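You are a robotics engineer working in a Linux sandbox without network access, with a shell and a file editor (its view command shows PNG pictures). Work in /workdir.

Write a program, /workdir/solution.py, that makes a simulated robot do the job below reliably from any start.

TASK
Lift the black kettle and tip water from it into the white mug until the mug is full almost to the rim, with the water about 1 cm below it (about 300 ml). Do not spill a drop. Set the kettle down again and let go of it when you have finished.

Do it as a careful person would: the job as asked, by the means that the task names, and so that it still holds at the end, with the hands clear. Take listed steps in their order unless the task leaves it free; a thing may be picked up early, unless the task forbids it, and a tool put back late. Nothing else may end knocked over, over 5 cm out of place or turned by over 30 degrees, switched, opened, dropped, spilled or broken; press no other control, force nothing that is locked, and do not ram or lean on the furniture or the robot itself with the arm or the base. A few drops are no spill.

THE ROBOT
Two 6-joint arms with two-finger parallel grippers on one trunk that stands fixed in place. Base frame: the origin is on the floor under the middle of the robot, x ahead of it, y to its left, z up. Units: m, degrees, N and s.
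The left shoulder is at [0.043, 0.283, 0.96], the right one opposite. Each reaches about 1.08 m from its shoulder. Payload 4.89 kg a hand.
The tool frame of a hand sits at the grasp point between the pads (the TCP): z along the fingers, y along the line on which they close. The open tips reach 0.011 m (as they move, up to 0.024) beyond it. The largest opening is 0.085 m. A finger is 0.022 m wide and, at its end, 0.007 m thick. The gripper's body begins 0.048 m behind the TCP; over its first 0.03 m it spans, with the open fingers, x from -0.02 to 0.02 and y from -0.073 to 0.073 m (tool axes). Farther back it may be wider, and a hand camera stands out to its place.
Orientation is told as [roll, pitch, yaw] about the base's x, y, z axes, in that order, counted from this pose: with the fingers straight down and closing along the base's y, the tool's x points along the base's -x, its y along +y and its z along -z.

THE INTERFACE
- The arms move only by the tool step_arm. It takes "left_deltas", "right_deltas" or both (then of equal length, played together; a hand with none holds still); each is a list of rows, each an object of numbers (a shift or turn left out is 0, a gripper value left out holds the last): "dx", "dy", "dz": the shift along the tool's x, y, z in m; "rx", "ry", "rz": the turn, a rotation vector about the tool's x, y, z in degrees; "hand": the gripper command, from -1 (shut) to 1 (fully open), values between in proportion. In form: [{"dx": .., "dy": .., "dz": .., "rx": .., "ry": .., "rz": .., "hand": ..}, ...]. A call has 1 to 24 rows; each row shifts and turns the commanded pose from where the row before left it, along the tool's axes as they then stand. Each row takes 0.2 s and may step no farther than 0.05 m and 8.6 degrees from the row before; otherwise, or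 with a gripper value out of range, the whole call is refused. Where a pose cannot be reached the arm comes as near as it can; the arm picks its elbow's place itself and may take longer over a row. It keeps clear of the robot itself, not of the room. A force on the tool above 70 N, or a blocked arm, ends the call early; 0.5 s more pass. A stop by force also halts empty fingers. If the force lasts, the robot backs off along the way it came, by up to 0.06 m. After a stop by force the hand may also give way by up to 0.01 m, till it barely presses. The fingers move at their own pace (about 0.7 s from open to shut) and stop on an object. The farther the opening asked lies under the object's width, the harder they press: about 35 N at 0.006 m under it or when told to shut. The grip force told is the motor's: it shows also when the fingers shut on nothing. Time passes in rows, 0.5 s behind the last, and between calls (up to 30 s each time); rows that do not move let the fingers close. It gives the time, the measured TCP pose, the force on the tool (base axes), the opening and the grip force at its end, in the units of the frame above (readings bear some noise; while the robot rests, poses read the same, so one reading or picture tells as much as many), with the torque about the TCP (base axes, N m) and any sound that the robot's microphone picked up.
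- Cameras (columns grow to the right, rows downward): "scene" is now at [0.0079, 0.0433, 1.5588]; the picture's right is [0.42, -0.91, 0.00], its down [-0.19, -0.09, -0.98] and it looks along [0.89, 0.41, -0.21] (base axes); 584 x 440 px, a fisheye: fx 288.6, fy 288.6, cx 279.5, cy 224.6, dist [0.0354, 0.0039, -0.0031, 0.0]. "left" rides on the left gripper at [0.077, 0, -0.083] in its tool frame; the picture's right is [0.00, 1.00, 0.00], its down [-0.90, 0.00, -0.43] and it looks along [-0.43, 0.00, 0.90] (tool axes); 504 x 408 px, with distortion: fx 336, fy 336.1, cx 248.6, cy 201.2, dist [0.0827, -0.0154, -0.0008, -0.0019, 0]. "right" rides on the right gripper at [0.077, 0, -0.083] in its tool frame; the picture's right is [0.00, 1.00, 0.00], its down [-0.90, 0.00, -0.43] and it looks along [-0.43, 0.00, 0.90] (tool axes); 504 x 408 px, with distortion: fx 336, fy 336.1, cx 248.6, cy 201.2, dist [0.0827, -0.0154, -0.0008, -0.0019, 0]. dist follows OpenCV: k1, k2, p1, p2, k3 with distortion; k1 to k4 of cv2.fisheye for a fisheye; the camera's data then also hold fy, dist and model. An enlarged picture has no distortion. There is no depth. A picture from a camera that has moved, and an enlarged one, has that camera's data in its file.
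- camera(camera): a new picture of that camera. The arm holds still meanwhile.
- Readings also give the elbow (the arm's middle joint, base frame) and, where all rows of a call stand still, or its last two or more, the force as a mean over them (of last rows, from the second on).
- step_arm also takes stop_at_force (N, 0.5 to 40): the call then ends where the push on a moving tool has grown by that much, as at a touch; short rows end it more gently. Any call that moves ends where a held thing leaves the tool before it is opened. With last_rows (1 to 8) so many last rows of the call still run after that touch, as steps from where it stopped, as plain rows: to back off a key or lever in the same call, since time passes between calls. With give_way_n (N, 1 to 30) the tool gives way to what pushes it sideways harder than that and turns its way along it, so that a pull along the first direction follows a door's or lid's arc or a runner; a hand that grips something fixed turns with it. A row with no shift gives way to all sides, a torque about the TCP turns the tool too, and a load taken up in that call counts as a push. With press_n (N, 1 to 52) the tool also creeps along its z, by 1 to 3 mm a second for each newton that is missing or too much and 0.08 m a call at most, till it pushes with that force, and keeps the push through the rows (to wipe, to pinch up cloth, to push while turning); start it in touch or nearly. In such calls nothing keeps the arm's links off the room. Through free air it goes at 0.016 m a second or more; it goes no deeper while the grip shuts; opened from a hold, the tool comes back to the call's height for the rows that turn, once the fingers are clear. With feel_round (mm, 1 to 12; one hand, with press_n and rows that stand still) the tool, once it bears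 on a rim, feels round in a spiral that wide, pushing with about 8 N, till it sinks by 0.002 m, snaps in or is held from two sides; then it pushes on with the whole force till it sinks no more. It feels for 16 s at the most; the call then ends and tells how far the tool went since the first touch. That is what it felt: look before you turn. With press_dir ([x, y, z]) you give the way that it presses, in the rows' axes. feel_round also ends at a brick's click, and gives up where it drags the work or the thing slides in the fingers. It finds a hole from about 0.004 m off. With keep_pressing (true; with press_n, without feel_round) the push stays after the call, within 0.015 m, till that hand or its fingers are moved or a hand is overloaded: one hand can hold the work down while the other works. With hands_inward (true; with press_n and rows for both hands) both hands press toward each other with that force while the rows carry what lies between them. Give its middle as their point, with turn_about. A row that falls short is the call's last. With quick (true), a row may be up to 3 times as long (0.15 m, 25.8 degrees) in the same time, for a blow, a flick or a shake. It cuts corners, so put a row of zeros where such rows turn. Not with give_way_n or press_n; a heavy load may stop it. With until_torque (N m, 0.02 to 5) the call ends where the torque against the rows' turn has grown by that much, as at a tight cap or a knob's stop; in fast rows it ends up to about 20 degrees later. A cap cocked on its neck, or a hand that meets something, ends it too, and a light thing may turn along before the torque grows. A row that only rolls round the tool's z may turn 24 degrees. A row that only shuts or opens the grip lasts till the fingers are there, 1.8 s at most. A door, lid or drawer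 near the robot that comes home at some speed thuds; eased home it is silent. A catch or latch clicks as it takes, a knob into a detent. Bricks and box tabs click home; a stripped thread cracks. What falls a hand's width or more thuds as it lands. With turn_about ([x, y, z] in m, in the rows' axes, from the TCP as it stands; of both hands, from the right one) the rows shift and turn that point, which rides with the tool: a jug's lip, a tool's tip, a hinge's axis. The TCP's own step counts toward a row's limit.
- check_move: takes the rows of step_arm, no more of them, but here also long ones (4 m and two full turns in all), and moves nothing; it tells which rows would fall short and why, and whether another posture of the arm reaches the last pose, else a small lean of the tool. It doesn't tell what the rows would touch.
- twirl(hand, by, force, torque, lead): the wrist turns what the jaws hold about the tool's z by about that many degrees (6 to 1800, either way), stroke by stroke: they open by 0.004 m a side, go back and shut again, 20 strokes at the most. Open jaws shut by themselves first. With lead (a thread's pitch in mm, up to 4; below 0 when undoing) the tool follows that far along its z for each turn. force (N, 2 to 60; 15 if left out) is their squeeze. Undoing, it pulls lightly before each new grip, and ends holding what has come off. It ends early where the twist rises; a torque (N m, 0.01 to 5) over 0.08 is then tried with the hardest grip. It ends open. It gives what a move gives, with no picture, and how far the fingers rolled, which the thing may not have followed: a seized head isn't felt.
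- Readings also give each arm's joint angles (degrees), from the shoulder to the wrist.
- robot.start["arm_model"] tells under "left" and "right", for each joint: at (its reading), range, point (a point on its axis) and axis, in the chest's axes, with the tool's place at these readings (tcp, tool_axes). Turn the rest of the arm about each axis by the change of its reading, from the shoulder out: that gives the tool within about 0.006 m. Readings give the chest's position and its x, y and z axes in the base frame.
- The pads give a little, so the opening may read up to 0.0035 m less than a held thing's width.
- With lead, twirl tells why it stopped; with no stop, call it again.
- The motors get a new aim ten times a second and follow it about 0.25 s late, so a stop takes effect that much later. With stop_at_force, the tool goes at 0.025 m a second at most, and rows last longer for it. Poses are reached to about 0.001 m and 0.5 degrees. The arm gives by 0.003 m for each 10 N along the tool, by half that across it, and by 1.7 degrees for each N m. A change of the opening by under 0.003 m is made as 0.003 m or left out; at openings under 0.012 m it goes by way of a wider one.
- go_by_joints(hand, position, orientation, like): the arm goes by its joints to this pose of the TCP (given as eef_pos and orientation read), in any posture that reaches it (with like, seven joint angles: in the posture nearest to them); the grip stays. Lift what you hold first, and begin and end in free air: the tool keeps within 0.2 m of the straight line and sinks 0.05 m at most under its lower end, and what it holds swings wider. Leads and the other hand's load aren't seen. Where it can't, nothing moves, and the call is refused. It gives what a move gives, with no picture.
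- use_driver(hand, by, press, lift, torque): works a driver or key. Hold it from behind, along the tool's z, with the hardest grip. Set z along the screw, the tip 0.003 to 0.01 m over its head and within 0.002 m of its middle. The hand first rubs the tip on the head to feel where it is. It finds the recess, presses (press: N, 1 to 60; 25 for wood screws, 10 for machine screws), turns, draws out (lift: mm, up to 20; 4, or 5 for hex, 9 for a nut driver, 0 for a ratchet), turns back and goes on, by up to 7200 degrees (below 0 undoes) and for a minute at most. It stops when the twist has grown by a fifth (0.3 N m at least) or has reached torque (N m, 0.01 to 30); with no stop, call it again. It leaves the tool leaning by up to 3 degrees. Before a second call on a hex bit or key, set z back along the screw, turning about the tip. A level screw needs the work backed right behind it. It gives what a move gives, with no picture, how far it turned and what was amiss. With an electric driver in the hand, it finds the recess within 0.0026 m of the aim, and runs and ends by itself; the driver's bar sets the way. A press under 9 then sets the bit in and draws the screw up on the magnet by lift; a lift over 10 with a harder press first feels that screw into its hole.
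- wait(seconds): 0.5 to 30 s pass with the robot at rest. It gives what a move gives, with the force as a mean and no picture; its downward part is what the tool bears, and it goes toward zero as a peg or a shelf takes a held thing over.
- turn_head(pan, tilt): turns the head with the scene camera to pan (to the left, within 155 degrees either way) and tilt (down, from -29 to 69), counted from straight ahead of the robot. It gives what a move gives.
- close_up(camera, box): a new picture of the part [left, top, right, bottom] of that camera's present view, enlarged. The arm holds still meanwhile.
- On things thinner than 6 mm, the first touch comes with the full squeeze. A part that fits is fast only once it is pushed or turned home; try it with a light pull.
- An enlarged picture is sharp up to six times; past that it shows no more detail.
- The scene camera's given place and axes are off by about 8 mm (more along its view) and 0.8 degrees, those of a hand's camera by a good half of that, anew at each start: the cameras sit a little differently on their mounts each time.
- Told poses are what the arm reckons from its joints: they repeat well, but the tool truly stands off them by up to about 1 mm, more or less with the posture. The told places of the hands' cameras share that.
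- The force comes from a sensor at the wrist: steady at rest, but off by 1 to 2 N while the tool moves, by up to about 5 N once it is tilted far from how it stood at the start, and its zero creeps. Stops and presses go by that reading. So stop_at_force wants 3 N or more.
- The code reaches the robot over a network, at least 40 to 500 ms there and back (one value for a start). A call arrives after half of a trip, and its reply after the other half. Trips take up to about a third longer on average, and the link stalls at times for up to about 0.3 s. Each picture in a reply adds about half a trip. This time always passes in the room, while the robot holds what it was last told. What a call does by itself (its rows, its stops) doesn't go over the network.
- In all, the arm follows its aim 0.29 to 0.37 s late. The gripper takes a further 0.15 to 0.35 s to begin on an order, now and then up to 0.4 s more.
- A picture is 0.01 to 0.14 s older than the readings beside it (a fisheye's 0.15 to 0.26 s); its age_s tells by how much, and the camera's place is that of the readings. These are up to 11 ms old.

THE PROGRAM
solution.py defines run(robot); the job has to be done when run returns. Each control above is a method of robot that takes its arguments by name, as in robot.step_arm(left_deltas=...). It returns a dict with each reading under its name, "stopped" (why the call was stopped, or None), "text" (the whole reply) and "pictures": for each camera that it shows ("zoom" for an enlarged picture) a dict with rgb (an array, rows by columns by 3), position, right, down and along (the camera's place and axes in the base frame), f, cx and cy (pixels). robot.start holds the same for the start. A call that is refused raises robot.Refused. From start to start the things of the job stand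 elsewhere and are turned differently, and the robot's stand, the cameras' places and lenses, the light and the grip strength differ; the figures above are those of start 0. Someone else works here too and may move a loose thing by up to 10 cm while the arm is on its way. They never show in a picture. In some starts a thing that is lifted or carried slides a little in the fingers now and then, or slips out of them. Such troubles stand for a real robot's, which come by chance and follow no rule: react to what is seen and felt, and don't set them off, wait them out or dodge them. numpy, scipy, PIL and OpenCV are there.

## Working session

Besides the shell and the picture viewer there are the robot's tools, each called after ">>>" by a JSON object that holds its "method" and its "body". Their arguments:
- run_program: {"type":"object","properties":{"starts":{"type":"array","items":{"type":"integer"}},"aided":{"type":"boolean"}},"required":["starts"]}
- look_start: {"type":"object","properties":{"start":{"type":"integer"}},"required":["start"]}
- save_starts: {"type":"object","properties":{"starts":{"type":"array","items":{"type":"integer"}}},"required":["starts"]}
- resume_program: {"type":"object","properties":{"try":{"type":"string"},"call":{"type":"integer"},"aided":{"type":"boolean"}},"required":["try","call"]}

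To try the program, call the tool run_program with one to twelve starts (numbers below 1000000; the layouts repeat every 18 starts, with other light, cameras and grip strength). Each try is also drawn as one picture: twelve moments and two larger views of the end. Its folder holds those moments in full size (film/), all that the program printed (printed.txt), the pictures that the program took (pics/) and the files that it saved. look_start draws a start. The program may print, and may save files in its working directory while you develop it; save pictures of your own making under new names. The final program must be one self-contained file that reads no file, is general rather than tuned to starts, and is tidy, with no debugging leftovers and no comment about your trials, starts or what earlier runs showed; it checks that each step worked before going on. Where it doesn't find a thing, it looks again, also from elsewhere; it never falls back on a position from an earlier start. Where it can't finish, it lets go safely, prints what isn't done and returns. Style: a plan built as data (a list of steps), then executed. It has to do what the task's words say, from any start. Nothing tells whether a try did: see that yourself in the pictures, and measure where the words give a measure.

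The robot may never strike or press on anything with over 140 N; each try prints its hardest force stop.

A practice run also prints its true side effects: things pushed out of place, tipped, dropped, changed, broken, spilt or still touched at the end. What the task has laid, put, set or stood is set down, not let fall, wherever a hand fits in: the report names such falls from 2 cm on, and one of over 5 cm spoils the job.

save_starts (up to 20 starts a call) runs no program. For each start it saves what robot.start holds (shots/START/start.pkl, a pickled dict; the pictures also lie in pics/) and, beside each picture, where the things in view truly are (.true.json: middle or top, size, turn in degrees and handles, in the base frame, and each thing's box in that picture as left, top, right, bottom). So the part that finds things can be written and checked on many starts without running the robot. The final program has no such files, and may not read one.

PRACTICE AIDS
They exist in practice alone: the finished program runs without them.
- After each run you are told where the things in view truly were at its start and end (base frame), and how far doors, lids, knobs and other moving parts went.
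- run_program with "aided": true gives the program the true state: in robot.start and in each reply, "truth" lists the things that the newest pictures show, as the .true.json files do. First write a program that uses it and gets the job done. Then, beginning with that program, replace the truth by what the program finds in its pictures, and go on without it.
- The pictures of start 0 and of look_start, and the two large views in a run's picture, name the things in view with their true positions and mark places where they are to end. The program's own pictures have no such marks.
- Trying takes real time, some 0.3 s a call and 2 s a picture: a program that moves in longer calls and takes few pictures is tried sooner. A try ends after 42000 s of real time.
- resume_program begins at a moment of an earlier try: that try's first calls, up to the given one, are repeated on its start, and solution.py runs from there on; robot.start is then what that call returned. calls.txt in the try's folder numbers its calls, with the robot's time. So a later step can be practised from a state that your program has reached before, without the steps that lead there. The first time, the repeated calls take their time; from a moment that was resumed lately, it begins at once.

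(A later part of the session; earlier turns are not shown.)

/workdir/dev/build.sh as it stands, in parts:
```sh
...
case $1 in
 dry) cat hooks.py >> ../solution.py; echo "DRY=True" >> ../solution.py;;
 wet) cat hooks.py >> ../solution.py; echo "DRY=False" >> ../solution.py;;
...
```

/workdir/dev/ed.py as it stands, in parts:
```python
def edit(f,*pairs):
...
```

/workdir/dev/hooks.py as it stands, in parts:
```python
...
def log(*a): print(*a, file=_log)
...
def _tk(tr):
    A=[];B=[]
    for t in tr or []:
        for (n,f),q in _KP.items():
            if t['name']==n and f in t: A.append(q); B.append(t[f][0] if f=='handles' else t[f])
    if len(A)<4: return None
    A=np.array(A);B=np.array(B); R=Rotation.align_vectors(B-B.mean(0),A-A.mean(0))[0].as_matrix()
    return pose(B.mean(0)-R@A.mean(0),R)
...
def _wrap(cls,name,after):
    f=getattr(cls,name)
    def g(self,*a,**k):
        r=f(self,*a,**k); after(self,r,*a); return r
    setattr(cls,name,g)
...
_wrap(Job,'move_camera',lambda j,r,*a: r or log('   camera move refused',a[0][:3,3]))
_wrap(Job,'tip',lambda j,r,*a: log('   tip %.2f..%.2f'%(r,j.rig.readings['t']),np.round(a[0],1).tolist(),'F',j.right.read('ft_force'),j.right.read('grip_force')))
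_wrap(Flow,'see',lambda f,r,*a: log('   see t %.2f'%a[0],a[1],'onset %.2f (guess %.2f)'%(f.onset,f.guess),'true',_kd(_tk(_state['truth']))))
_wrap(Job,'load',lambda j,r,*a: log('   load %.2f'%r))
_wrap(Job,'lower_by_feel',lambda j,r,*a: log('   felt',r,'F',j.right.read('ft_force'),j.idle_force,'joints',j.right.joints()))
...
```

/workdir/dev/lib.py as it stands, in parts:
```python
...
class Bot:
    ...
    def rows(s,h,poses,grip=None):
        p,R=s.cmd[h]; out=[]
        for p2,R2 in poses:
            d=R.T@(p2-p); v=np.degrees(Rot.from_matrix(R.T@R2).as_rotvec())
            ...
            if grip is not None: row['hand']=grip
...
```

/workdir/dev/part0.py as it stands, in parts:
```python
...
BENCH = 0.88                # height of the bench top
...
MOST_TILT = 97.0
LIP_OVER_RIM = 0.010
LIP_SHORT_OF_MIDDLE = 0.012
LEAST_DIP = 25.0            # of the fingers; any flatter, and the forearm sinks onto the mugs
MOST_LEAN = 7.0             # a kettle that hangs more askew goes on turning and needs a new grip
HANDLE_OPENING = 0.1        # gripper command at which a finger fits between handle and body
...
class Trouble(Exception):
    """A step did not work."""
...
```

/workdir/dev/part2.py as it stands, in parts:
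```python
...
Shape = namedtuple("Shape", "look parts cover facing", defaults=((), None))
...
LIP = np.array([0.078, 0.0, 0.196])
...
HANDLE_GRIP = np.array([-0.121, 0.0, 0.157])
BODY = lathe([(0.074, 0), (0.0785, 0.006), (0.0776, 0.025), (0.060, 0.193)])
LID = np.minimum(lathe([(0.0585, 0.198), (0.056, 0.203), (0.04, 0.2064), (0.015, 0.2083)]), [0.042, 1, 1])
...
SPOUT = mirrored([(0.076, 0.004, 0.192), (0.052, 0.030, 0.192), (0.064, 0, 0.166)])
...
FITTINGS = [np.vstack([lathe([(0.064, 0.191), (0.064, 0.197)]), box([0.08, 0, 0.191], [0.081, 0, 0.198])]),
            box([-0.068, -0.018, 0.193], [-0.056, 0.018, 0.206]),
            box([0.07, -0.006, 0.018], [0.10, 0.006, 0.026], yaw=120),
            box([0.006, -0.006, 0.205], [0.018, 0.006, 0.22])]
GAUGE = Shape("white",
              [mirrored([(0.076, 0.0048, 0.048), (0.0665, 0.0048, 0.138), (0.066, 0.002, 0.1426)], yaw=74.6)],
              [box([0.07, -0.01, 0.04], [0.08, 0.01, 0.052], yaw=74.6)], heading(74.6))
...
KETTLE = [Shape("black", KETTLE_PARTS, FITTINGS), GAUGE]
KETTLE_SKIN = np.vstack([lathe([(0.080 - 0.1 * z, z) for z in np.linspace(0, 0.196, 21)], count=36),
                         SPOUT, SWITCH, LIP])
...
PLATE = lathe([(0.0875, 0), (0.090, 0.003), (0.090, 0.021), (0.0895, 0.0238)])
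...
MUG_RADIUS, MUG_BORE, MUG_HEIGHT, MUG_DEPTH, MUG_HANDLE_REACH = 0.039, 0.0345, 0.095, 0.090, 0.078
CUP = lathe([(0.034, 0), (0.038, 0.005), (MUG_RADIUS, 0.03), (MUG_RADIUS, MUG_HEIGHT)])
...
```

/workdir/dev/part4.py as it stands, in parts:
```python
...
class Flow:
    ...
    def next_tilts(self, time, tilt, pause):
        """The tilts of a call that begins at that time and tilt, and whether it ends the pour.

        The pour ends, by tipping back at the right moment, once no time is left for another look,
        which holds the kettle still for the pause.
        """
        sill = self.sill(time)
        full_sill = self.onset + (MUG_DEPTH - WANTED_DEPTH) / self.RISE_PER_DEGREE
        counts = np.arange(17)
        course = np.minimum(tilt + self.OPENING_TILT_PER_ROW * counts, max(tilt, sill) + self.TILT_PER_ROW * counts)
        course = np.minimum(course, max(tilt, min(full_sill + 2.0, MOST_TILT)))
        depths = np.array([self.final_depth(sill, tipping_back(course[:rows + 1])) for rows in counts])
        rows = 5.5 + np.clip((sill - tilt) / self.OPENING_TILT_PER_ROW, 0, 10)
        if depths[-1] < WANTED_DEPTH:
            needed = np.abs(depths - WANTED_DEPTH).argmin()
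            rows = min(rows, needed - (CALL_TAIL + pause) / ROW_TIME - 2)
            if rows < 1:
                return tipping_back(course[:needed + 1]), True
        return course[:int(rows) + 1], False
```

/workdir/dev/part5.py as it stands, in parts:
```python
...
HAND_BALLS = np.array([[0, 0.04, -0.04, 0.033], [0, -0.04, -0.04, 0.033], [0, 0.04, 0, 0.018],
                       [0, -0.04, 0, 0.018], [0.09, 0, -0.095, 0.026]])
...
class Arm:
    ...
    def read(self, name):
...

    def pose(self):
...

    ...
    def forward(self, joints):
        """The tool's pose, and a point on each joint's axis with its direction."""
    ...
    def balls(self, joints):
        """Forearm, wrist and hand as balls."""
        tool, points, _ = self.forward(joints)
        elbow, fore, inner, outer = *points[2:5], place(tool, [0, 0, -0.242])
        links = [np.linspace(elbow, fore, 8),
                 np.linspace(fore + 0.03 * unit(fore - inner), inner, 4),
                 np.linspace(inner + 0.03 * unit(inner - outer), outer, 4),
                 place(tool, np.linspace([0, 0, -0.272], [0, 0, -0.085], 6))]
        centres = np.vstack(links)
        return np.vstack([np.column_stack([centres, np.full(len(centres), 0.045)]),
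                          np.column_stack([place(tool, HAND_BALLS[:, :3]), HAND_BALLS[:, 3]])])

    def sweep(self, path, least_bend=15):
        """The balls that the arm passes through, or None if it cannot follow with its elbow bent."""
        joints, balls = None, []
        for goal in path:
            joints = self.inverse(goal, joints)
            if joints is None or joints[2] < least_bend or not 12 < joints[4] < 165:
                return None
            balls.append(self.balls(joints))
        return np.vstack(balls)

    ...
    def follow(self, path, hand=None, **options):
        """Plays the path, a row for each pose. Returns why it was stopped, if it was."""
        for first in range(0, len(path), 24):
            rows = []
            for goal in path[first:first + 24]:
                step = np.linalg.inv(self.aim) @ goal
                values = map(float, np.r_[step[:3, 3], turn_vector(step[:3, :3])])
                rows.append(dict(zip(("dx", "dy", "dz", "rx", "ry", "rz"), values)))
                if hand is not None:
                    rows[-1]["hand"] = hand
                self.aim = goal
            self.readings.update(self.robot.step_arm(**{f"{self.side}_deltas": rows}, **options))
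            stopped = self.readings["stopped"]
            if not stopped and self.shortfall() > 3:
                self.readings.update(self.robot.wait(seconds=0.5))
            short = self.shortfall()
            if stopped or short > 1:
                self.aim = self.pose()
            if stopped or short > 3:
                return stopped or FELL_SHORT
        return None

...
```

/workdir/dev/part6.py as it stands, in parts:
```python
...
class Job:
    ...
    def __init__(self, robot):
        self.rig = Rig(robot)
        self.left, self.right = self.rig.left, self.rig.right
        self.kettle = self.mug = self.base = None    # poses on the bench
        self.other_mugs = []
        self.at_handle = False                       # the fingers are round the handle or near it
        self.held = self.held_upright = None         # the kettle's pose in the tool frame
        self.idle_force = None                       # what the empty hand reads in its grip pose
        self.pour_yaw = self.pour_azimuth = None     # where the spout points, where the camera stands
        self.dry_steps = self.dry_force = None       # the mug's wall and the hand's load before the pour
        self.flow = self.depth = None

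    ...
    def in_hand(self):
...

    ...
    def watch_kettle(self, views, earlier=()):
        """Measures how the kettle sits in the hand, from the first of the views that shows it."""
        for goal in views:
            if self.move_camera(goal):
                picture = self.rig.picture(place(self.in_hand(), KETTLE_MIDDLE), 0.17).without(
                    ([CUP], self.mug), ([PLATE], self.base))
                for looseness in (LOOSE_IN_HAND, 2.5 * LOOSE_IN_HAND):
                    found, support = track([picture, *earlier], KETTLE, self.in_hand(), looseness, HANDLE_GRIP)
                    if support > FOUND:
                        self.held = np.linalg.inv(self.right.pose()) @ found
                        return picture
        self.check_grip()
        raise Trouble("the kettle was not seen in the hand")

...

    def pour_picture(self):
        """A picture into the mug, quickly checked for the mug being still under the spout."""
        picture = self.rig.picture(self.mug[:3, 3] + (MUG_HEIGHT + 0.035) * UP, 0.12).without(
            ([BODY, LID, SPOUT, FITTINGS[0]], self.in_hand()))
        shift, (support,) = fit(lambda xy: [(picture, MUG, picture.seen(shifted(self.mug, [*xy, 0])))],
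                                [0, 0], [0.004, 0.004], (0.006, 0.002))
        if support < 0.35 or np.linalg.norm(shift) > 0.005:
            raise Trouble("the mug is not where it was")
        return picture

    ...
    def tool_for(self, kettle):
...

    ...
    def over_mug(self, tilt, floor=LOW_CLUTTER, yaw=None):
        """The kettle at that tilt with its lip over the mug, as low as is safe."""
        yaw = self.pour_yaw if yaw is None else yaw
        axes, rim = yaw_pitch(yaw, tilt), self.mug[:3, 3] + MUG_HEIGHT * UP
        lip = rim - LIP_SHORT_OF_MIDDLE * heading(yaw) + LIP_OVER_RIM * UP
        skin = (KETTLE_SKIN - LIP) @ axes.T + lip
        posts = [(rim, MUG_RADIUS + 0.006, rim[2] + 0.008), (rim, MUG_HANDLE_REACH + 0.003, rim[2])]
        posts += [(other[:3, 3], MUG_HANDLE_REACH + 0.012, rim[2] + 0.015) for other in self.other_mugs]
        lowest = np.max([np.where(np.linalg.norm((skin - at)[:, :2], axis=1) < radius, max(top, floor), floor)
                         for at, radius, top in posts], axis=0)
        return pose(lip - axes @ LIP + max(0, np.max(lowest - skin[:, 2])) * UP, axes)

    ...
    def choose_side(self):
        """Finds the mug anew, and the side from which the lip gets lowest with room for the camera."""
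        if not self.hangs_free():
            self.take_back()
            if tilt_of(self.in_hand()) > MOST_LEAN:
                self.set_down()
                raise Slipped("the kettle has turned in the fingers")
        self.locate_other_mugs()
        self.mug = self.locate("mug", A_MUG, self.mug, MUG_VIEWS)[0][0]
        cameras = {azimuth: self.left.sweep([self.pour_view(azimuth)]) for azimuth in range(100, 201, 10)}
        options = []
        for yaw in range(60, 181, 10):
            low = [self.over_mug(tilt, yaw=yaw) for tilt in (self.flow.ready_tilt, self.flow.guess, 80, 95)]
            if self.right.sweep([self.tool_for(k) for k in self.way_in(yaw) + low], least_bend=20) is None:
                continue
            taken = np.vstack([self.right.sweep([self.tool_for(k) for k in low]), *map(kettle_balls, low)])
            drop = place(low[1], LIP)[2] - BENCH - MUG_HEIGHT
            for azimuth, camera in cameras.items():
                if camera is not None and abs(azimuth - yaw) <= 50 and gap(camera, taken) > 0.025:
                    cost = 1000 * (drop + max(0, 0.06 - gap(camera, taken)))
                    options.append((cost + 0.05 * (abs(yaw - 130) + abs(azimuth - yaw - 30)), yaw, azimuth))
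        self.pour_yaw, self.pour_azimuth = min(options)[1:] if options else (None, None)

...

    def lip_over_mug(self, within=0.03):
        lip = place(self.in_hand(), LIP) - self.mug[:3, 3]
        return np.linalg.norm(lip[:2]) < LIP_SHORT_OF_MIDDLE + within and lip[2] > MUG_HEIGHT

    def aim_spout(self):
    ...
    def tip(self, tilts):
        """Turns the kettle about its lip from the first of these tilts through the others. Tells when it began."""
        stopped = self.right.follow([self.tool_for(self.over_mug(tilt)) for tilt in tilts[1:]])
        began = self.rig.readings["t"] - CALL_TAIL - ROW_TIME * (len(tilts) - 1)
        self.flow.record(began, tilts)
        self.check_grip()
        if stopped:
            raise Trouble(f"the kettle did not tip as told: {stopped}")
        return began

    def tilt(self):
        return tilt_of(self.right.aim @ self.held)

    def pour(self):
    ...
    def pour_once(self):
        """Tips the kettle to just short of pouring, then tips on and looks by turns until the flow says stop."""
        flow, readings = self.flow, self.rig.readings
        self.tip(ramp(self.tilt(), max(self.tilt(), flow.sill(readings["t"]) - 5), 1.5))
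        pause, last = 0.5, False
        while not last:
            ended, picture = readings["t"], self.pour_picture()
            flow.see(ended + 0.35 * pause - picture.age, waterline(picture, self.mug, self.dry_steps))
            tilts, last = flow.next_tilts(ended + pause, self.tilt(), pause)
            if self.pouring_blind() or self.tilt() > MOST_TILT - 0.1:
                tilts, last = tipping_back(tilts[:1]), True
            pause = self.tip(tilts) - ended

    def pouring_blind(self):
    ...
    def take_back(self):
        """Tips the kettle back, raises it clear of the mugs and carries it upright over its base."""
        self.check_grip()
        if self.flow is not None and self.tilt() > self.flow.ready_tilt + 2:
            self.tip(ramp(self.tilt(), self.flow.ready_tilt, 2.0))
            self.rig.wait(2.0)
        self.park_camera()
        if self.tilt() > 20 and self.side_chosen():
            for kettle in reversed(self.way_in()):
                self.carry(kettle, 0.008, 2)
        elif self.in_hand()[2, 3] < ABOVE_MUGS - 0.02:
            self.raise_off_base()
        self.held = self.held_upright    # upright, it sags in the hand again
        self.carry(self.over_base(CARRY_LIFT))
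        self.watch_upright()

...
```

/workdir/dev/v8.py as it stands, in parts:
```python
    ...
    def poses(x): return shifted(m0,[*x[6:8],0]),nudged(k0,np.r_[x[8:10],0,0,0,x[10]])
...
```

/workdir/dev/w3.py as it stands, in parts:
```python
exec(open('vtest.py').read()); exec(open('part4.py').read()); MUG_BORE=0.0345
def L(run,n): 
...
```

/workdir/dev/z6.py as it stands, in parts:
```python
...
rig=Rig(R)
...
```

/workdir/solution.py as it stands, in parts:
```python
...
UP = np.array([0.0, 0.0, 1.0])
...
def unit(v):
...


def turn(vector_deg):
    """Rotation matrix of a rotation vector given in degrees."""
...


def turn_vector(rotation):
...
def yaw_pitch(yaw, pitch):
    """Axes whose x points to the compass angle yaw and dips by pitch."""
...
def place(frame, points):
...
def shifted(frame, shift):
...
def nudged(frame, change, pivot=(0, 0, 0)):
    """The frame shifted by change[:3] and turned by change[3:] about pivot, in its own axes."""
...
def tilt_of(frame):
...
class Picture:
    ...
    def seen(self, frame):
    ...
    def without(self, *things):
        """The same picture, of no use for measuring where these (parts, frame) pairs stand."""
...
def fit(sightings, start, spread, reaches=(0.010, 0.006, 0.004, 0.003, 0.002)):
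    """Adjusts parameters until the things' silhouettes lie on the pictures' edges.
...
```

```bash
cd /workdir/dev; mkdir -p old2; cp part*.py old2/; cat > e.py <<'E'
from ed import edit
edit('part0.py',
("LIP_SHORT_OF_MIDDLE = 0.012\n","LIP_SHORT_OF_MIDDLE = 0.012\nLIP_LEFT_OF_MIDDLE = 0.008  # in a weak grip, the spout may swing to its right as the kettle is tipped\n"))
edit('part2.py',
("KETTLE_SKIN =",'KETTLE_FRONT = [Shape("black", [LID]), Shape("black", [BODY], [LID, SPOUT, *FITTINGS]), GAUGE]\nKETTLE_SKIN ='))
edit('part4.py',
("min(full_sill + 2.0, MOST_TILT)","min(full_sill + 1.5, MOST_TILT)"))
edit('part5.py',
('        """Forearm, wrist and hand as balls."""','    def sweep(',
'''        """Arm and hand as balls."""
        tool, points, axes = self.forward(joints)
        shoulder, elbow, fore, inner, outer = *points[1:5], place(tool, [0, 0, -0.242])
        upper = elbow + axes[2] * ((shoulder - elbow) @ axes[2])
        links = [(shoulder, upper, 6, 0.06),
                 (upper + 0.02 * unit(upper - elbow), elbow, 4, 0.06),
                 (elbow, fore, 8, 0.045),
                 (fore + 0.03 * unit(fore - inner), inner, 4, 0.045),
                 (inner + 0.03 * unit(inner - outer), outer, 4, 0.045),
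                 (*place(tool, [[0, 0, -0.272], [0, 0, -0.085]]), 6, 0.045)]
        return np.vstack([*(np.linspace([*a, radius], [*b, radius], count) for a, b, count, radius in links),
                          np.column_stack([place(tool, HAND_BALLS[:, :3]), HAND_BALLS[:, 3]])])

'''),
('            rows = []\n','            stopped = self.readings["stopped"]',
'''            poses, rows = [self.aim, *path[first:first + 24]], []
            for start, goal in zip(poses, poses[1:]):
                step = np.linalg.inv(start) @ goal
                values = map(float, np.r_[step[:3, 3], turn_vector(step[:3, :3])])
                rows.append(dict(zip(("dx", "dy", "dz", "rx", "ry", "rz"), values)))
                if hand is not None:
                    rows[-1]["hand"] = hand
            self.readings.update(self.robot.step_arm(**{f"{self.side}_deltas": rows}, **options))
            self.aim = poses[-1]
'''))
edit('part6.py',
("        self.idle_force = None ","        self.swing = np.eye(3)                       # how it has turned there since it was last measured\n        self.idle_force = None "),
("                        self.held = np.linalg.inv(self.right.pose()) @ found\n","                        self.held, self.swing = np.linalg.inv(self.right.pose()) @ found, np.eye(3)\n"),
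('    def pour_picture(self):','        shift, (support,) = fit(',
'''    def follow_lip(self, picture):
        """Keeps track of the kettle from the front, as it may swing aside in the fingers while it is tipped."""
        def sightings(spin):
            return [(picture, KETTLE_FRONT, picture.seen(nudged(self.in_hand(), np.r_[0, 0, 0, spin], HANDLE_GRIP)))]

        spin, (support,) = max((fit(sightings, start, [3, 1, 3], (0.016, 0.012, 0.007, 0.004, 0.002))
                                for start in ([0, 0, 0], [5, 0, -5])), key=lambda result: result[1])
        if support < 0.2:
            raise Trouble("the spout is not where it was")
        spin[1] = 0    # from the front, a change of tilt does not show well enough
        self.held, self.swing = nudged(self.held, np.r_[0, 0, 0, spin], HANDLE_GRIP), self.swing @ turn(spin)

    def pour_picture(self):
        """A picture into the mug, quickly checked for where spout and mug are."""
        picture = self.rig.picture(self.mug[:3, 3] + (MUG_HEIGHT + 0.035) * UP, 0.12)
        self.follow_lip(picture.without(([CUP], self.mug), ([PLATE], self.base)))
        picture = picture.without(([BODY, LID, SPOUT, FITTINGS[0]], self.in_hand()))
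'''),
('        axes, rim = yaw_pitch(yaw, tilt), self','        return pose(lip - axes @ LIP',
'''        axes, rim = yaw_pitch(yaw, tilt) @ self.swing, self.mug[:3, 3] + MUG_HEIGHT * UP
        lip = rim + yaw_pitch(yaw, 0) @ [-LIP_SHORT_OF_MIDDLE, LIP_LEFT_OF_MIDDLE, LIP_OVER_RIM]
        skin = (KETTLE_SKIN - LIP) @ axes.T + lip
        cones = [(rim, MUG_RADIUS + 0.006, 0.008), (rim, MUG_HANDLE_REACH + 0.003, 0.0)]
        cones += [(other[:3, 3], MUG_HANDLE_REACH, 0.015) for other in self.other_mugs]
        lowest = np.max([rim[2] + over - 2.5 * (np.linalg.norm((skin - at)[:, :2], axis=1) - radius).clip(0)
                         for at, radius, over in cones], axis=0).clip(floor)
'''),
('            low = [self.over_mug(tilt, yaw=yaw) for tilt in (self.flow.ready_tilt, self.flow.guess, 80, 95)]\n',
 '            low = [self.over_mug(tilt, yaw=yaw) for tilt in tilts]\n'),
('        options = []\n','        tilts, options = [self.flow.ready_tilt, *(self.flow.guess + np.arange(0, 16, 3)), 95], []\n'),
("drop = place(low[1], LIP)[2] - BENCH - MUG_HEIGHT","drop = max(place(kettle, LIP)[2] for kettle in low[1:]) - BENCH - MUG_HEIGHT"),
('''    def lip_over_mug(self, within=0.03):
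        lip = place(self.in_hand(), LIP) - self.mug[:3, 3]
        return np.linalg.norm(lip[:2]) < LIP_SHORT_OF_MIDDLE + within and lip[2] > MUG_HEIGHT
''','''    def lip_over_mug(self, within=0.04):
        lip, wanted = (place(kettle, LIP) for kettle in (self.in_hand(), self.over_mug(self.flow.ready_tilt)))
        return np.linalg.norm((lip - wanted)[:2]) < within and lip[2] > BENCH + MUG_HEIGHT
'''),
('''        stopped = self.right.follow([self.tool_for(self.over_mug(tilt)) for tilt in tilts[1:]])
''','''        path = [self.tool_for(self.over_mug(tilt)) for tilt in tilts]
        astray = self.right.aim[:3, 3] - path[0][:3, 3]
        stopped = self.right.follow([shifted(tool, astray * max(0, 1 - row / 4)) for row, tool in enumerate(path)][1:])
'''),
("        return tilt_of(self.right.aim @ self.held)\n","        return tilt_of(self.right.aim @ self.held @ pose(axes=self.swing.T))\n"),
("        pause, last = 0.5, False\n        while not last:\n            ended, picture = readings[\"t\"], self.pour_picture()\n",
 "        pauses, last = [], False\n        while not last:\n            ended, picture = readings[\"t\"], self.pour_picture()\n            pause = np.median(pauses or [0.6])\n"),
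("            pause = self.tip(tilts) - ended\n","            pauses.append(self.tip(tilts) - ended)\n"),
("        self.held = self.held_upright    # upright, it sags in the hand again\n","        self.held, self.swing = self.held_upright, np.eye(3)    # upright, it sags in the hand again\n"),
)
s=open('hooks.py').read()
if 'follow_lip' not in s:
    s=s.replace("_wrap(Job,'load'","""def _fl(j,r,*a):
    K=_tk(_state['truth']); B=j.in_hand(); ax=yaw_pitch(j.pour_yaw,0); rim=j.mug[:3,3]+MUG_HEIGHT*UP
    log('   lip swing',turn_vector(j.swing).round(1),'believed',(1000*(place(B,LIP)-rim)@ax).round(1),'true',None if K is None else (1000*(place(K,LIP)-rim)@ax).round(1),'cpu %.2f'%time.process_time())
_wrap(Job,'follow_lip',_fl)
_wrap(Job,'load'""").replace("j.right.read('ft_force'),j.right.read('grip_force')))","j.right.read('ft_force'),j.right.read('grip_force'),'cpu %.2f'%time.process_time()))")
    open('hooks.py','w').write(s)
E
python3 e.py; ./build.sh wet; ./run.sh z6.py | grep gap; awk 'length>120' ../solution.py | head -5 | cut -c1-80; cat plan.py | head -40
```

```text
1293 solution.py
  gap 0.007 left 36 right 6 [ 0.3056 -0.2055  1.3121] [ 0.2307 -0.2509  1.3444]
  gap 0.018 left 36 right 5 [ 0.3056 -0.2055  1.3121] [ 0.2319 -0.2708  1.3444]
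  gap 0.036 left 29 right 6 [ 0.337  -0.1942  1.4178] [ 0.2307 -0.2509  1.3444]
  gap 0.038 left 28 right 6 [ 0.316  -0.2018  1.4478] [ 0.2307 -0.2509  1.3444]
  gap 0.009 left 36 right 6 [ 0.3046 -0.1973  1.315 ] [ 0.2308 -0.2496  1.3438]
  gap 0.020 left 36 right 5 [ 0.3046 -0.1973  1.315 ] [ 0.2322 -0.2695  1.3438]
  gap 0.041 left 29 right 6 [ 0.337  -0.1849  1.4203] [ 0.2308 -0.2496  1.3438]
  gap 0.042 left 36 right 7 [ 0.3046 -0.1973  1.315 ] [ 0.2343 -0.2998  1.3438]
  gap 0.013 left 36 right 6 [ 0.2918 -0.1482  1.3121] [ 0.2876 -0.2469  1.3118]
  gap 0.033 left 36 right 5 [ 0.2918 -0.1482  1.3121] [ 0.2888 -0.2668  1.3118]
  gap 0.041 left 30 right 6 [ 0.3469 -0.1365  1.3875] [ 0.2876 -0.2469  1.3118]
  gap 0.043 left 31 right 6 [ 0.3685 -0.1318  1.3573] [ 0.2876 -0.2469  1.3118]
_KP={('kettle','centre'):[-0.031,0,0.098],('kettle','handles'):[-0.125,0,0.113],
    _data.append(dict(step=_state['step'],pic=d,truth=_state['truth'],read={k:v 
_wrap(Job,'watch_kettle',lambda j,r,*a: log('   watch',_kd(j.in_hand()),'| true'
_wrap(Job,'inspect',lambda j,r,*a: log('   inspect',a[0].middle,a[2],None if r i
_wrap(Job,'tip',lambda j,r,*a: log('   tip %.2f..%.2f'%(r,j.rig.readings['t']),n
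class Kin:
    def __init__(s,start,hand):
        m=start['arm_model'][hand]; k=[i for i,a in enumerate(m['axis']) if np.linalg.norm(a)>0.5]; s.k=k
        s.at=np.array(m['at'])[k]; s.range=np.array(m['range'])[k]; c=np.array(start['chest position'])
        s.point=np.array(m['point'])[k]+c; s.axis=np.array([unit(a) for a in np.array(m['axis'])[k]])
        s.tcp=np.array(m['tcp'])+c; s.R=Rot.from_matrix(np.array(m['tool_axes']).T).as_matrix()
    def fk(s,q):
        R=np.eye(3); t=np.zeros(3); P=[];A=[]
        for i in range(6):
            P.append(R@s.point[i]+t); A.append(R@s.axis[i])
            Ri=cv2.Rodrigues(s.axis[i]*np.radians(q[i]-s.at[i]))[0]
            t=t+R@(s.point[i]-Ri@s.point[i]); R=R@Ri
        return R@s.tcp+t,R@s.R,np.array(P),np.array(A)
    def ik(s,p,R,q=None):
        q=s.at.copy() if q is None else q
        for _ in range(40):
            pp,RR,P,A=s.fk(q)
            e=np.r_[p-pp,0.3*cv2.Rodrigues(R@RR.T)[0].ravel()]
            if np.linalg.norm(e)<3e-4: return q
            J=np.vstack([np.cross(A,pp-P).T,0.3*A.T])
            d=np.degrees(np.linalg.solve(J.T@J+1e-5*np.eye(6),J.T@e))
            q=np.clip(q+d*min(1,20/np.abs(d).max()),s.range[:,0]+3,s.range[:,1]-3)
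        return None
    def balls(s,q):
        p,R,P,A=s.fk(q); z=R[:,2]; W2=p-0.242*z; W1=P[4]; F=P[3]
        seg=[(P[2],F,8),(F+0.03*unit(F-W1),W1,4),(W1+0.03*unit(W1-W2),W2,4),(W2-0.03*z,p-0.085*z,6)]
        B=[np.r_[a+(b-a)*t,0.045] for a,b,n in seg for t in np.linspace(0,1,n)]
        B+=[np.r_[p+R@v[:3],v[3]] for v in np.array([[0,.04,-.04,.033],[0,-.04,-.04,.033],[0,.04,0,.018],[0,-.04,0,.018],[.09,0,-.095,.026]])]
        return np.array(B)
def ring(r,z,n=24,x=0.0):
    a=np.linspace(0,2*np.pi,n,endpoint=False); return np.column_stack([x+r*np.cos(a),r*np.sin(a),np.full(n,z)])
KHULL=np.vstack([ring(r,z) for r,z in [(0.075,0),(0.078,0.02),(0.075,0.05),(0.072,0.08),(0.069,0.11),(0.067,0.135),(0.064,0.16),(0.061,0.196)]]+[[LIP,[0.071,0,0.178],[-0.062,0.108,0.022],[0.013,0,0.23]]])
def lip_height(xy,R,posts,rim):
    P=(KHULL-LIP)@R.T; floor=np.full(len(P),0.88+0.012)
    for x,y,r,top in posts:
        floor=np.where(np.hypot(P[:,0]+xy[0]-x,P[:,1]+xy[1]-y)<r,np.maximum(floor,top),floor)
    return max((floor-P[:,2]).max(),rim+0.010)
def view(target,az,el,dist,roll=0):
    eye=np.asarray(target)+dist*heading(az,-el); al=unit(target-eye)
    return aim(eye,target,rot(al,roll)@UP)
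```

```bash
cd /workdir/dev; ls; wc -l part*.py hooks.py
```

```text
base.py
build.sh
cal.pkl
cal.py
dat.py
e.py
e1.py
e2.py
e3.py
e4.py
e5.py
e6.py
e7.py
ed.py
faults.py
hooks.py
k1.py
k2.py
lib.py
m1.py
mk.sh
mounts.pkl
old
old2
p1.py
part0.py
part1.py
part2.py
part3.py
part4.py
part5.py
part6.py
part7.py
plan.py
quiet.py
run.sh
show.py
sm.py
v1.py
v2.py
v3.py
v4.py
v5.py
v6.py
v7.py
v8.py
vtest.py
w1.py
w2.py
w3.py
w4.py
w5.py
w6.py
w7.py
w8.py
w9.py
z1.png
z1.py
z10.py
z11.py
z2.py
z3.py
z4.py
z5.py
z6.py
z7.py
z8.py
z9.py
   41 part0.py
  101 part1.py
   57 part2.py
  206 part3.py
  126 part4.py
  155 part5.py
  475 part6.py
   45 part7.py
   86 hooks.py
 1292 total
```

```bash
cd /workdir/dev; cat part0.py part1.py part2.py
```

```text
"""Fills the white mug from the black kettle and sets the kettle back on its base.

The right hand holds the kettle by its handle; the left hand only carries its camera. Things are
located by fitting their silhouettes to pictures, and the pour is steered by the waterline that
the left camera sees on the mug's inner wall. Lengths are in m, angles in degrees.
"""

import copy
import itertools
from collections import Counter, namedtuple

import cv2
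import numpy as np
from scipy.spatial.transform import Rotation

BENCH = 0.88                # height of the bench top
LOW_CLUTTER = BENCH + 0.035  # the kettle stays above this, clear of its base and of flat things
ABOVE_MUGS = BENCH + 0.125   # and above this while it is carried
WANTED_DEPTH = 0.010        # of the water under the rim
DEPTH_TOLERANCE = 0.0035
MOST_TILT = 97.0
LIP_OVER_RIM = 0.010
LIP_SHORT_OF_MIDDLE = 0.012
LIP_LEFT_OF_MIDDLE = 0.008  # in a weak grip, the spout may swing to its right as the kettle is tipped
LEAST_DIP = 25.0            # of the fingers; any flatter, and the forearm sinks onto the mugs
MOST_LEAN = 7.0             # a kettle that hangs more askew goes on turning and needs a new grip
HANDLE_OPENING = 0.1        # gripper command at which a finger fits between handle and body
ROW_TIME, CALL_TAIL, ARM_LAG = 0.2, 0.5, 0.33
EDGE_NOISE = 0.0012
FOUND = 0.5                 # share of a silhouette that has to lie on edges of the picture
TRIES = 3


class Trouble(Exception):
    """A step did not work."""


class Slipped(Trouble):
    """The kettle no longer sits in the hand as it should."""


# ---------------------------------------------------------------- geometry

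UP = np.array([0.0, 0.0, 1.0])
FINGERS_DOWN = np.diag([-1.0, 1.0, -1.0])


def unit(v):
    return np.asarray(v, float) / np.linalg.norm(v)


def turn(vector_deg):
    """Rotation matrix of a rotation vector given in degrees."""
    return cv2.Rodrigues(np.radians(np.asarray(vector_deg, float)))[0]


def turn_vector(rotation):
    return np.degrees(Rotation.from_matrix(rotation).as_rotvec())


def yaw_pitch(yaw, pitch):
    """Axes whose x points to the compass angle yaw and dips by pitch."""
    return turn([0, 0, yaw]) @ turn([0, pitch, 0])


def heading(yaw, pitch=0.0):
    return yaw_pitch(yaw, pitch)[:, 0]


def pose(position=(0, 0, 0), axes=np.eye(3)):
    matrix = np.eye(4)
    matrix[:3, :3], matrix[:3, 3] = axes, position
    return matrix


def place(frame, points):
    return np.asarray(points, float) @ frame[:3, :3].T + frame[:3, 3]


def shifted(frame, shift):
    return pose(shift) @ frame


def nudged(frame, change, pivot=(0, 0, 0)):
    """The frame shifted by change[:3] and turned by change[3:] about pivot, in its own axes."""
    axes = turn(change[3:6])
    return frame @ pose(change[:3] + pivot - axes @ pivot, axes)


def distance(a, b):
    return float(np.linalg.norm(a[:3, 3] - b[:3, 3]))


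def angle(a, b):
    return float(np.linalg.norm(turn_vector(a[:3, :3].T @ b[:3, :3])))


def yaw_of(frame):
    return float(np.degrees(np.arctan2(-frame[0, 1], frame[1, 1])))


def tilt_of(frame):
    return float(np.degrees(np.arccos(np.clip(frame[2, 2], -1, 1))))


def line(start, goal, step, turn_step):
    """Evenly spaced poses from just after start up to goal."""
    shift, spin = goal[:3, 3] - start[:3, 3], turn_vector(goal[:3, :3] @ start[:3, :3].T)
    count = max(1, int(np.ceil(max(np.linalg.norm(shift) / step, np.linalg.norm(spin) / turn_step))))
    return [pose(start[:3, 3] + shift * s, turn(spin * s) @ start[:3, :3]) for s in np.arange(1, count + 1) / count]


def gap(balls, others):
    """The least distance between two sets of balls, given as rows of centre and radius."""
    between = np.linalg.norm(balls[:, None, :3] - others[None, :, :3], axis=2)
    return float((between - balls[:, None, 3] - others[None, :, 3]).min())


def lathe(profile, x=0.0, count=64):
    """Points on a surface of revolution about z, from (radius, height) pairs."""
    a = np.linspace(0, 2 * np.pi, count, endpoint=False)
    return np.vstack([np.column_stack([x + r * np.cos(a), r * np.sin(a), np.full(count, z)])
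                      for r, z in profile])


def tube(path, radius):
    """Convex pieces of a round tube along a path of (x, z) points."""
    path = np.array([(x, 0, z) for x, z in path])
    a = np.linspace(0, 2 * np.pi, 24, endpoint=False)[:, None]
    rings = [centre + radius * (np.cos(a) * np.cross([0, 1, 0], unit(along)) + np.sin(a) * [0, 1, 0])
             for centre, along in zip(path, np.gradient(path, axis=0))]
    return [np.vstack(pair) for pair in zip(rings, rings[1:])]


def box(low, high, yaw=0.0):
    return np.array(list(itertools.product(*zip(low, high))), float) @ yaw_pitch(yaw, 0).T


def mirrored(points, yaw=0.0):
    return np.vstack([points, np.multiply(points, [1, -1, 1])]) @ yaw_pitch(yaw, 0).T


# ---------------------------------------------------------------- the things

# parts: convex point sets whose outline is measured; cover: parts that only hide outline;
# facing: for a mark on a surface, the direction from which it can be seen.
Shape = namedtuple("Shape", "look parts cover facing", defaults=((), None))

# The kettle's frame: origin in the middle of its foot, x towards the spout, z up.
LIP = np.array([0.078, 0.0, 0.196])
KETTLE_MIDDLE = np.array([0.0, 0.0, 0.11])
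HANDLE_GRIP = np.array([-0.121, 0.0, 0.157])
BODY = lathe([(0.074, 0), (0.0785, 0.006), (0.0776, 0.025), (0.060, 0.193)])
LID = np.minimum(lathe([(0.0585, 0.198), (0.056, 0.203), (0.04, 0.2064), (0.015, 0.2083)]), [0.042, 1, 1])
KNOB = lathe([(0.009, 0.218), (0.0116, 0.221), (0.0116, 0.224), (0.008, 0.227)], x=0.0124, count=24)
SPOUT = mirrored([(0.076, 0.004, 0.192), (0.052, 0.030, 0.192), (0.064, 0, 0.166)])
SWITCH = box([0.0975, -0.0116, 0.021], [0.125, 0.0116, 0.0254], yaw=120)
HANDLE = tube([(-0.060, 0.179), (-0.080, 0.180), (-0.100, 0.1805), (-0.112, 0.175), (-0.121, 0.162),
               (-0.122, 0.148), (-0.1243, 0.110), (-0.1263, 0.076), (-0.124, 0.060), (-0.113, 0.048),
               (-0.098, 0.0427), (-0.075, 0.036)], 0.011)
FITTINGS = [np.vstack([lathe([(0.064, 0.191), (0.064, 0.197)]), box([0.08, 0, 0.191], [0.081, 0, 0.198])]),
            box([-0.068, -0.018, 0.193], [-0.056, 0.018, 0.206]),
            box([0.07, -0.006, 0.018], [0.10, 0.006, 0.026], yaw=120),
            box([0.006, -0.006, 0.205], [0.018, 0.006, 0.22])]
GAUGE = Shape("white",
              [mirrored([(0.076, 0.0048, 0.048), (0.0665, 0.0048, 0.138), (0.066, 0.002, 0.1426)], yaw=74.6)],
              [box([0.07, -0.01, 0.04], [0.08, 0.01, 0.052], yaw=74.6)], heading(74.6))
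KETTLE_PARTS = [BODY, LID, KNOB, SPOUT, SWITCH, *HANDLE]
KETTLE = [Shape("black", KETTLE_PARTS, FITTINGS), GAUGE]
KETTLE_FRONT = [Shape("black", [LID]), Shape("black", [BODY], [LID, SPOUT, *FITTINGS]), GAUGE]
KETTLE_SKIN = np.vstack([lathe([(0.080 - 0.1 * z, z) for z in np.linspace(0, 0.196, 21)], count=36),
                         SPOUT, SWITCH, LIP])

SEAT_HEIGHT = 0.016
PLATE = lathe([(0.0875, 0), (0.090, 0.003), (0.090, 0.021), (0.0895, 0.0238)])
BASE = [Shape("black", [PLATE])]
KETTLE_ON_BASE = [Shape("black", [*KETTLE_PARTS, PLATE - SEAT_HEIGHT * UP], FITTINGS), GAUGE]

MUG_RADIUS, MUG_BORE, MUG_HEIGHT, MUG_DEPTH, MUG_HANDLE_REACH = 0.039, 0.0345, 0.095, 0.090, 0.078
CUP = lathe([(0.034, 0), (0.038, 0.005), (MUG_RADIUS, 0.03), (MUG_RADIUS, MUG_HEIGHT)])
MUG = [Shape("white", [CUP])]

# What stands on the bench: its shapes, a round body to search for, the height of its frame above
# the bench, the height and radius of a ball around it, and how unsure its yaw is.
Kind = namedtuple("Kind", "thing body foot middle radius yaw_spread")
A_MUG = Kind(MUG, CUP, 0.0, 0.05, 0.08, 0.0)
A_KETTLE = Kind(KETTLE_ON_BASE, np.vstack([BODY, LID]) + SEAT_HEIGHT * UP, SEAT_HEIGHT, 0.10, 0.17, 10.0)
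A_BASE = Kind(BASE, PLATE, 0.0, 0.01, 0.11, 0.0)

# The hands, in their tool frames, as far as they can hide something from a camera.
HAND_CAMERA = pose([0.077, 0, -0.083], turn([0, -25.5, 0]) @ turn([0, 0, 90]))
OPEN_FINGERS = [box([-0.012, s * 0.042, -0.05], [0.012, s * 0.060, 0.0115]) for s in (1, -1)] + \
               [box([-0.015, s * 0.045, -0.07], [0.015, s * 0.075, -0.015]) for s in (1, -1)]
HOLDING_HAND = [box([-0.014, -0.03, -0.03], [0.014, 0.03, 0.024]),
                box([-0.022, -0.06, -0.10], [0.022, 0.06, -0.025]),
                box([0.03, -0.03, -0.125], [0.11, 0.03, -0.07]),
                lathe([(0.048, -0.29), (0.048, -0.08)], count=12)]
```

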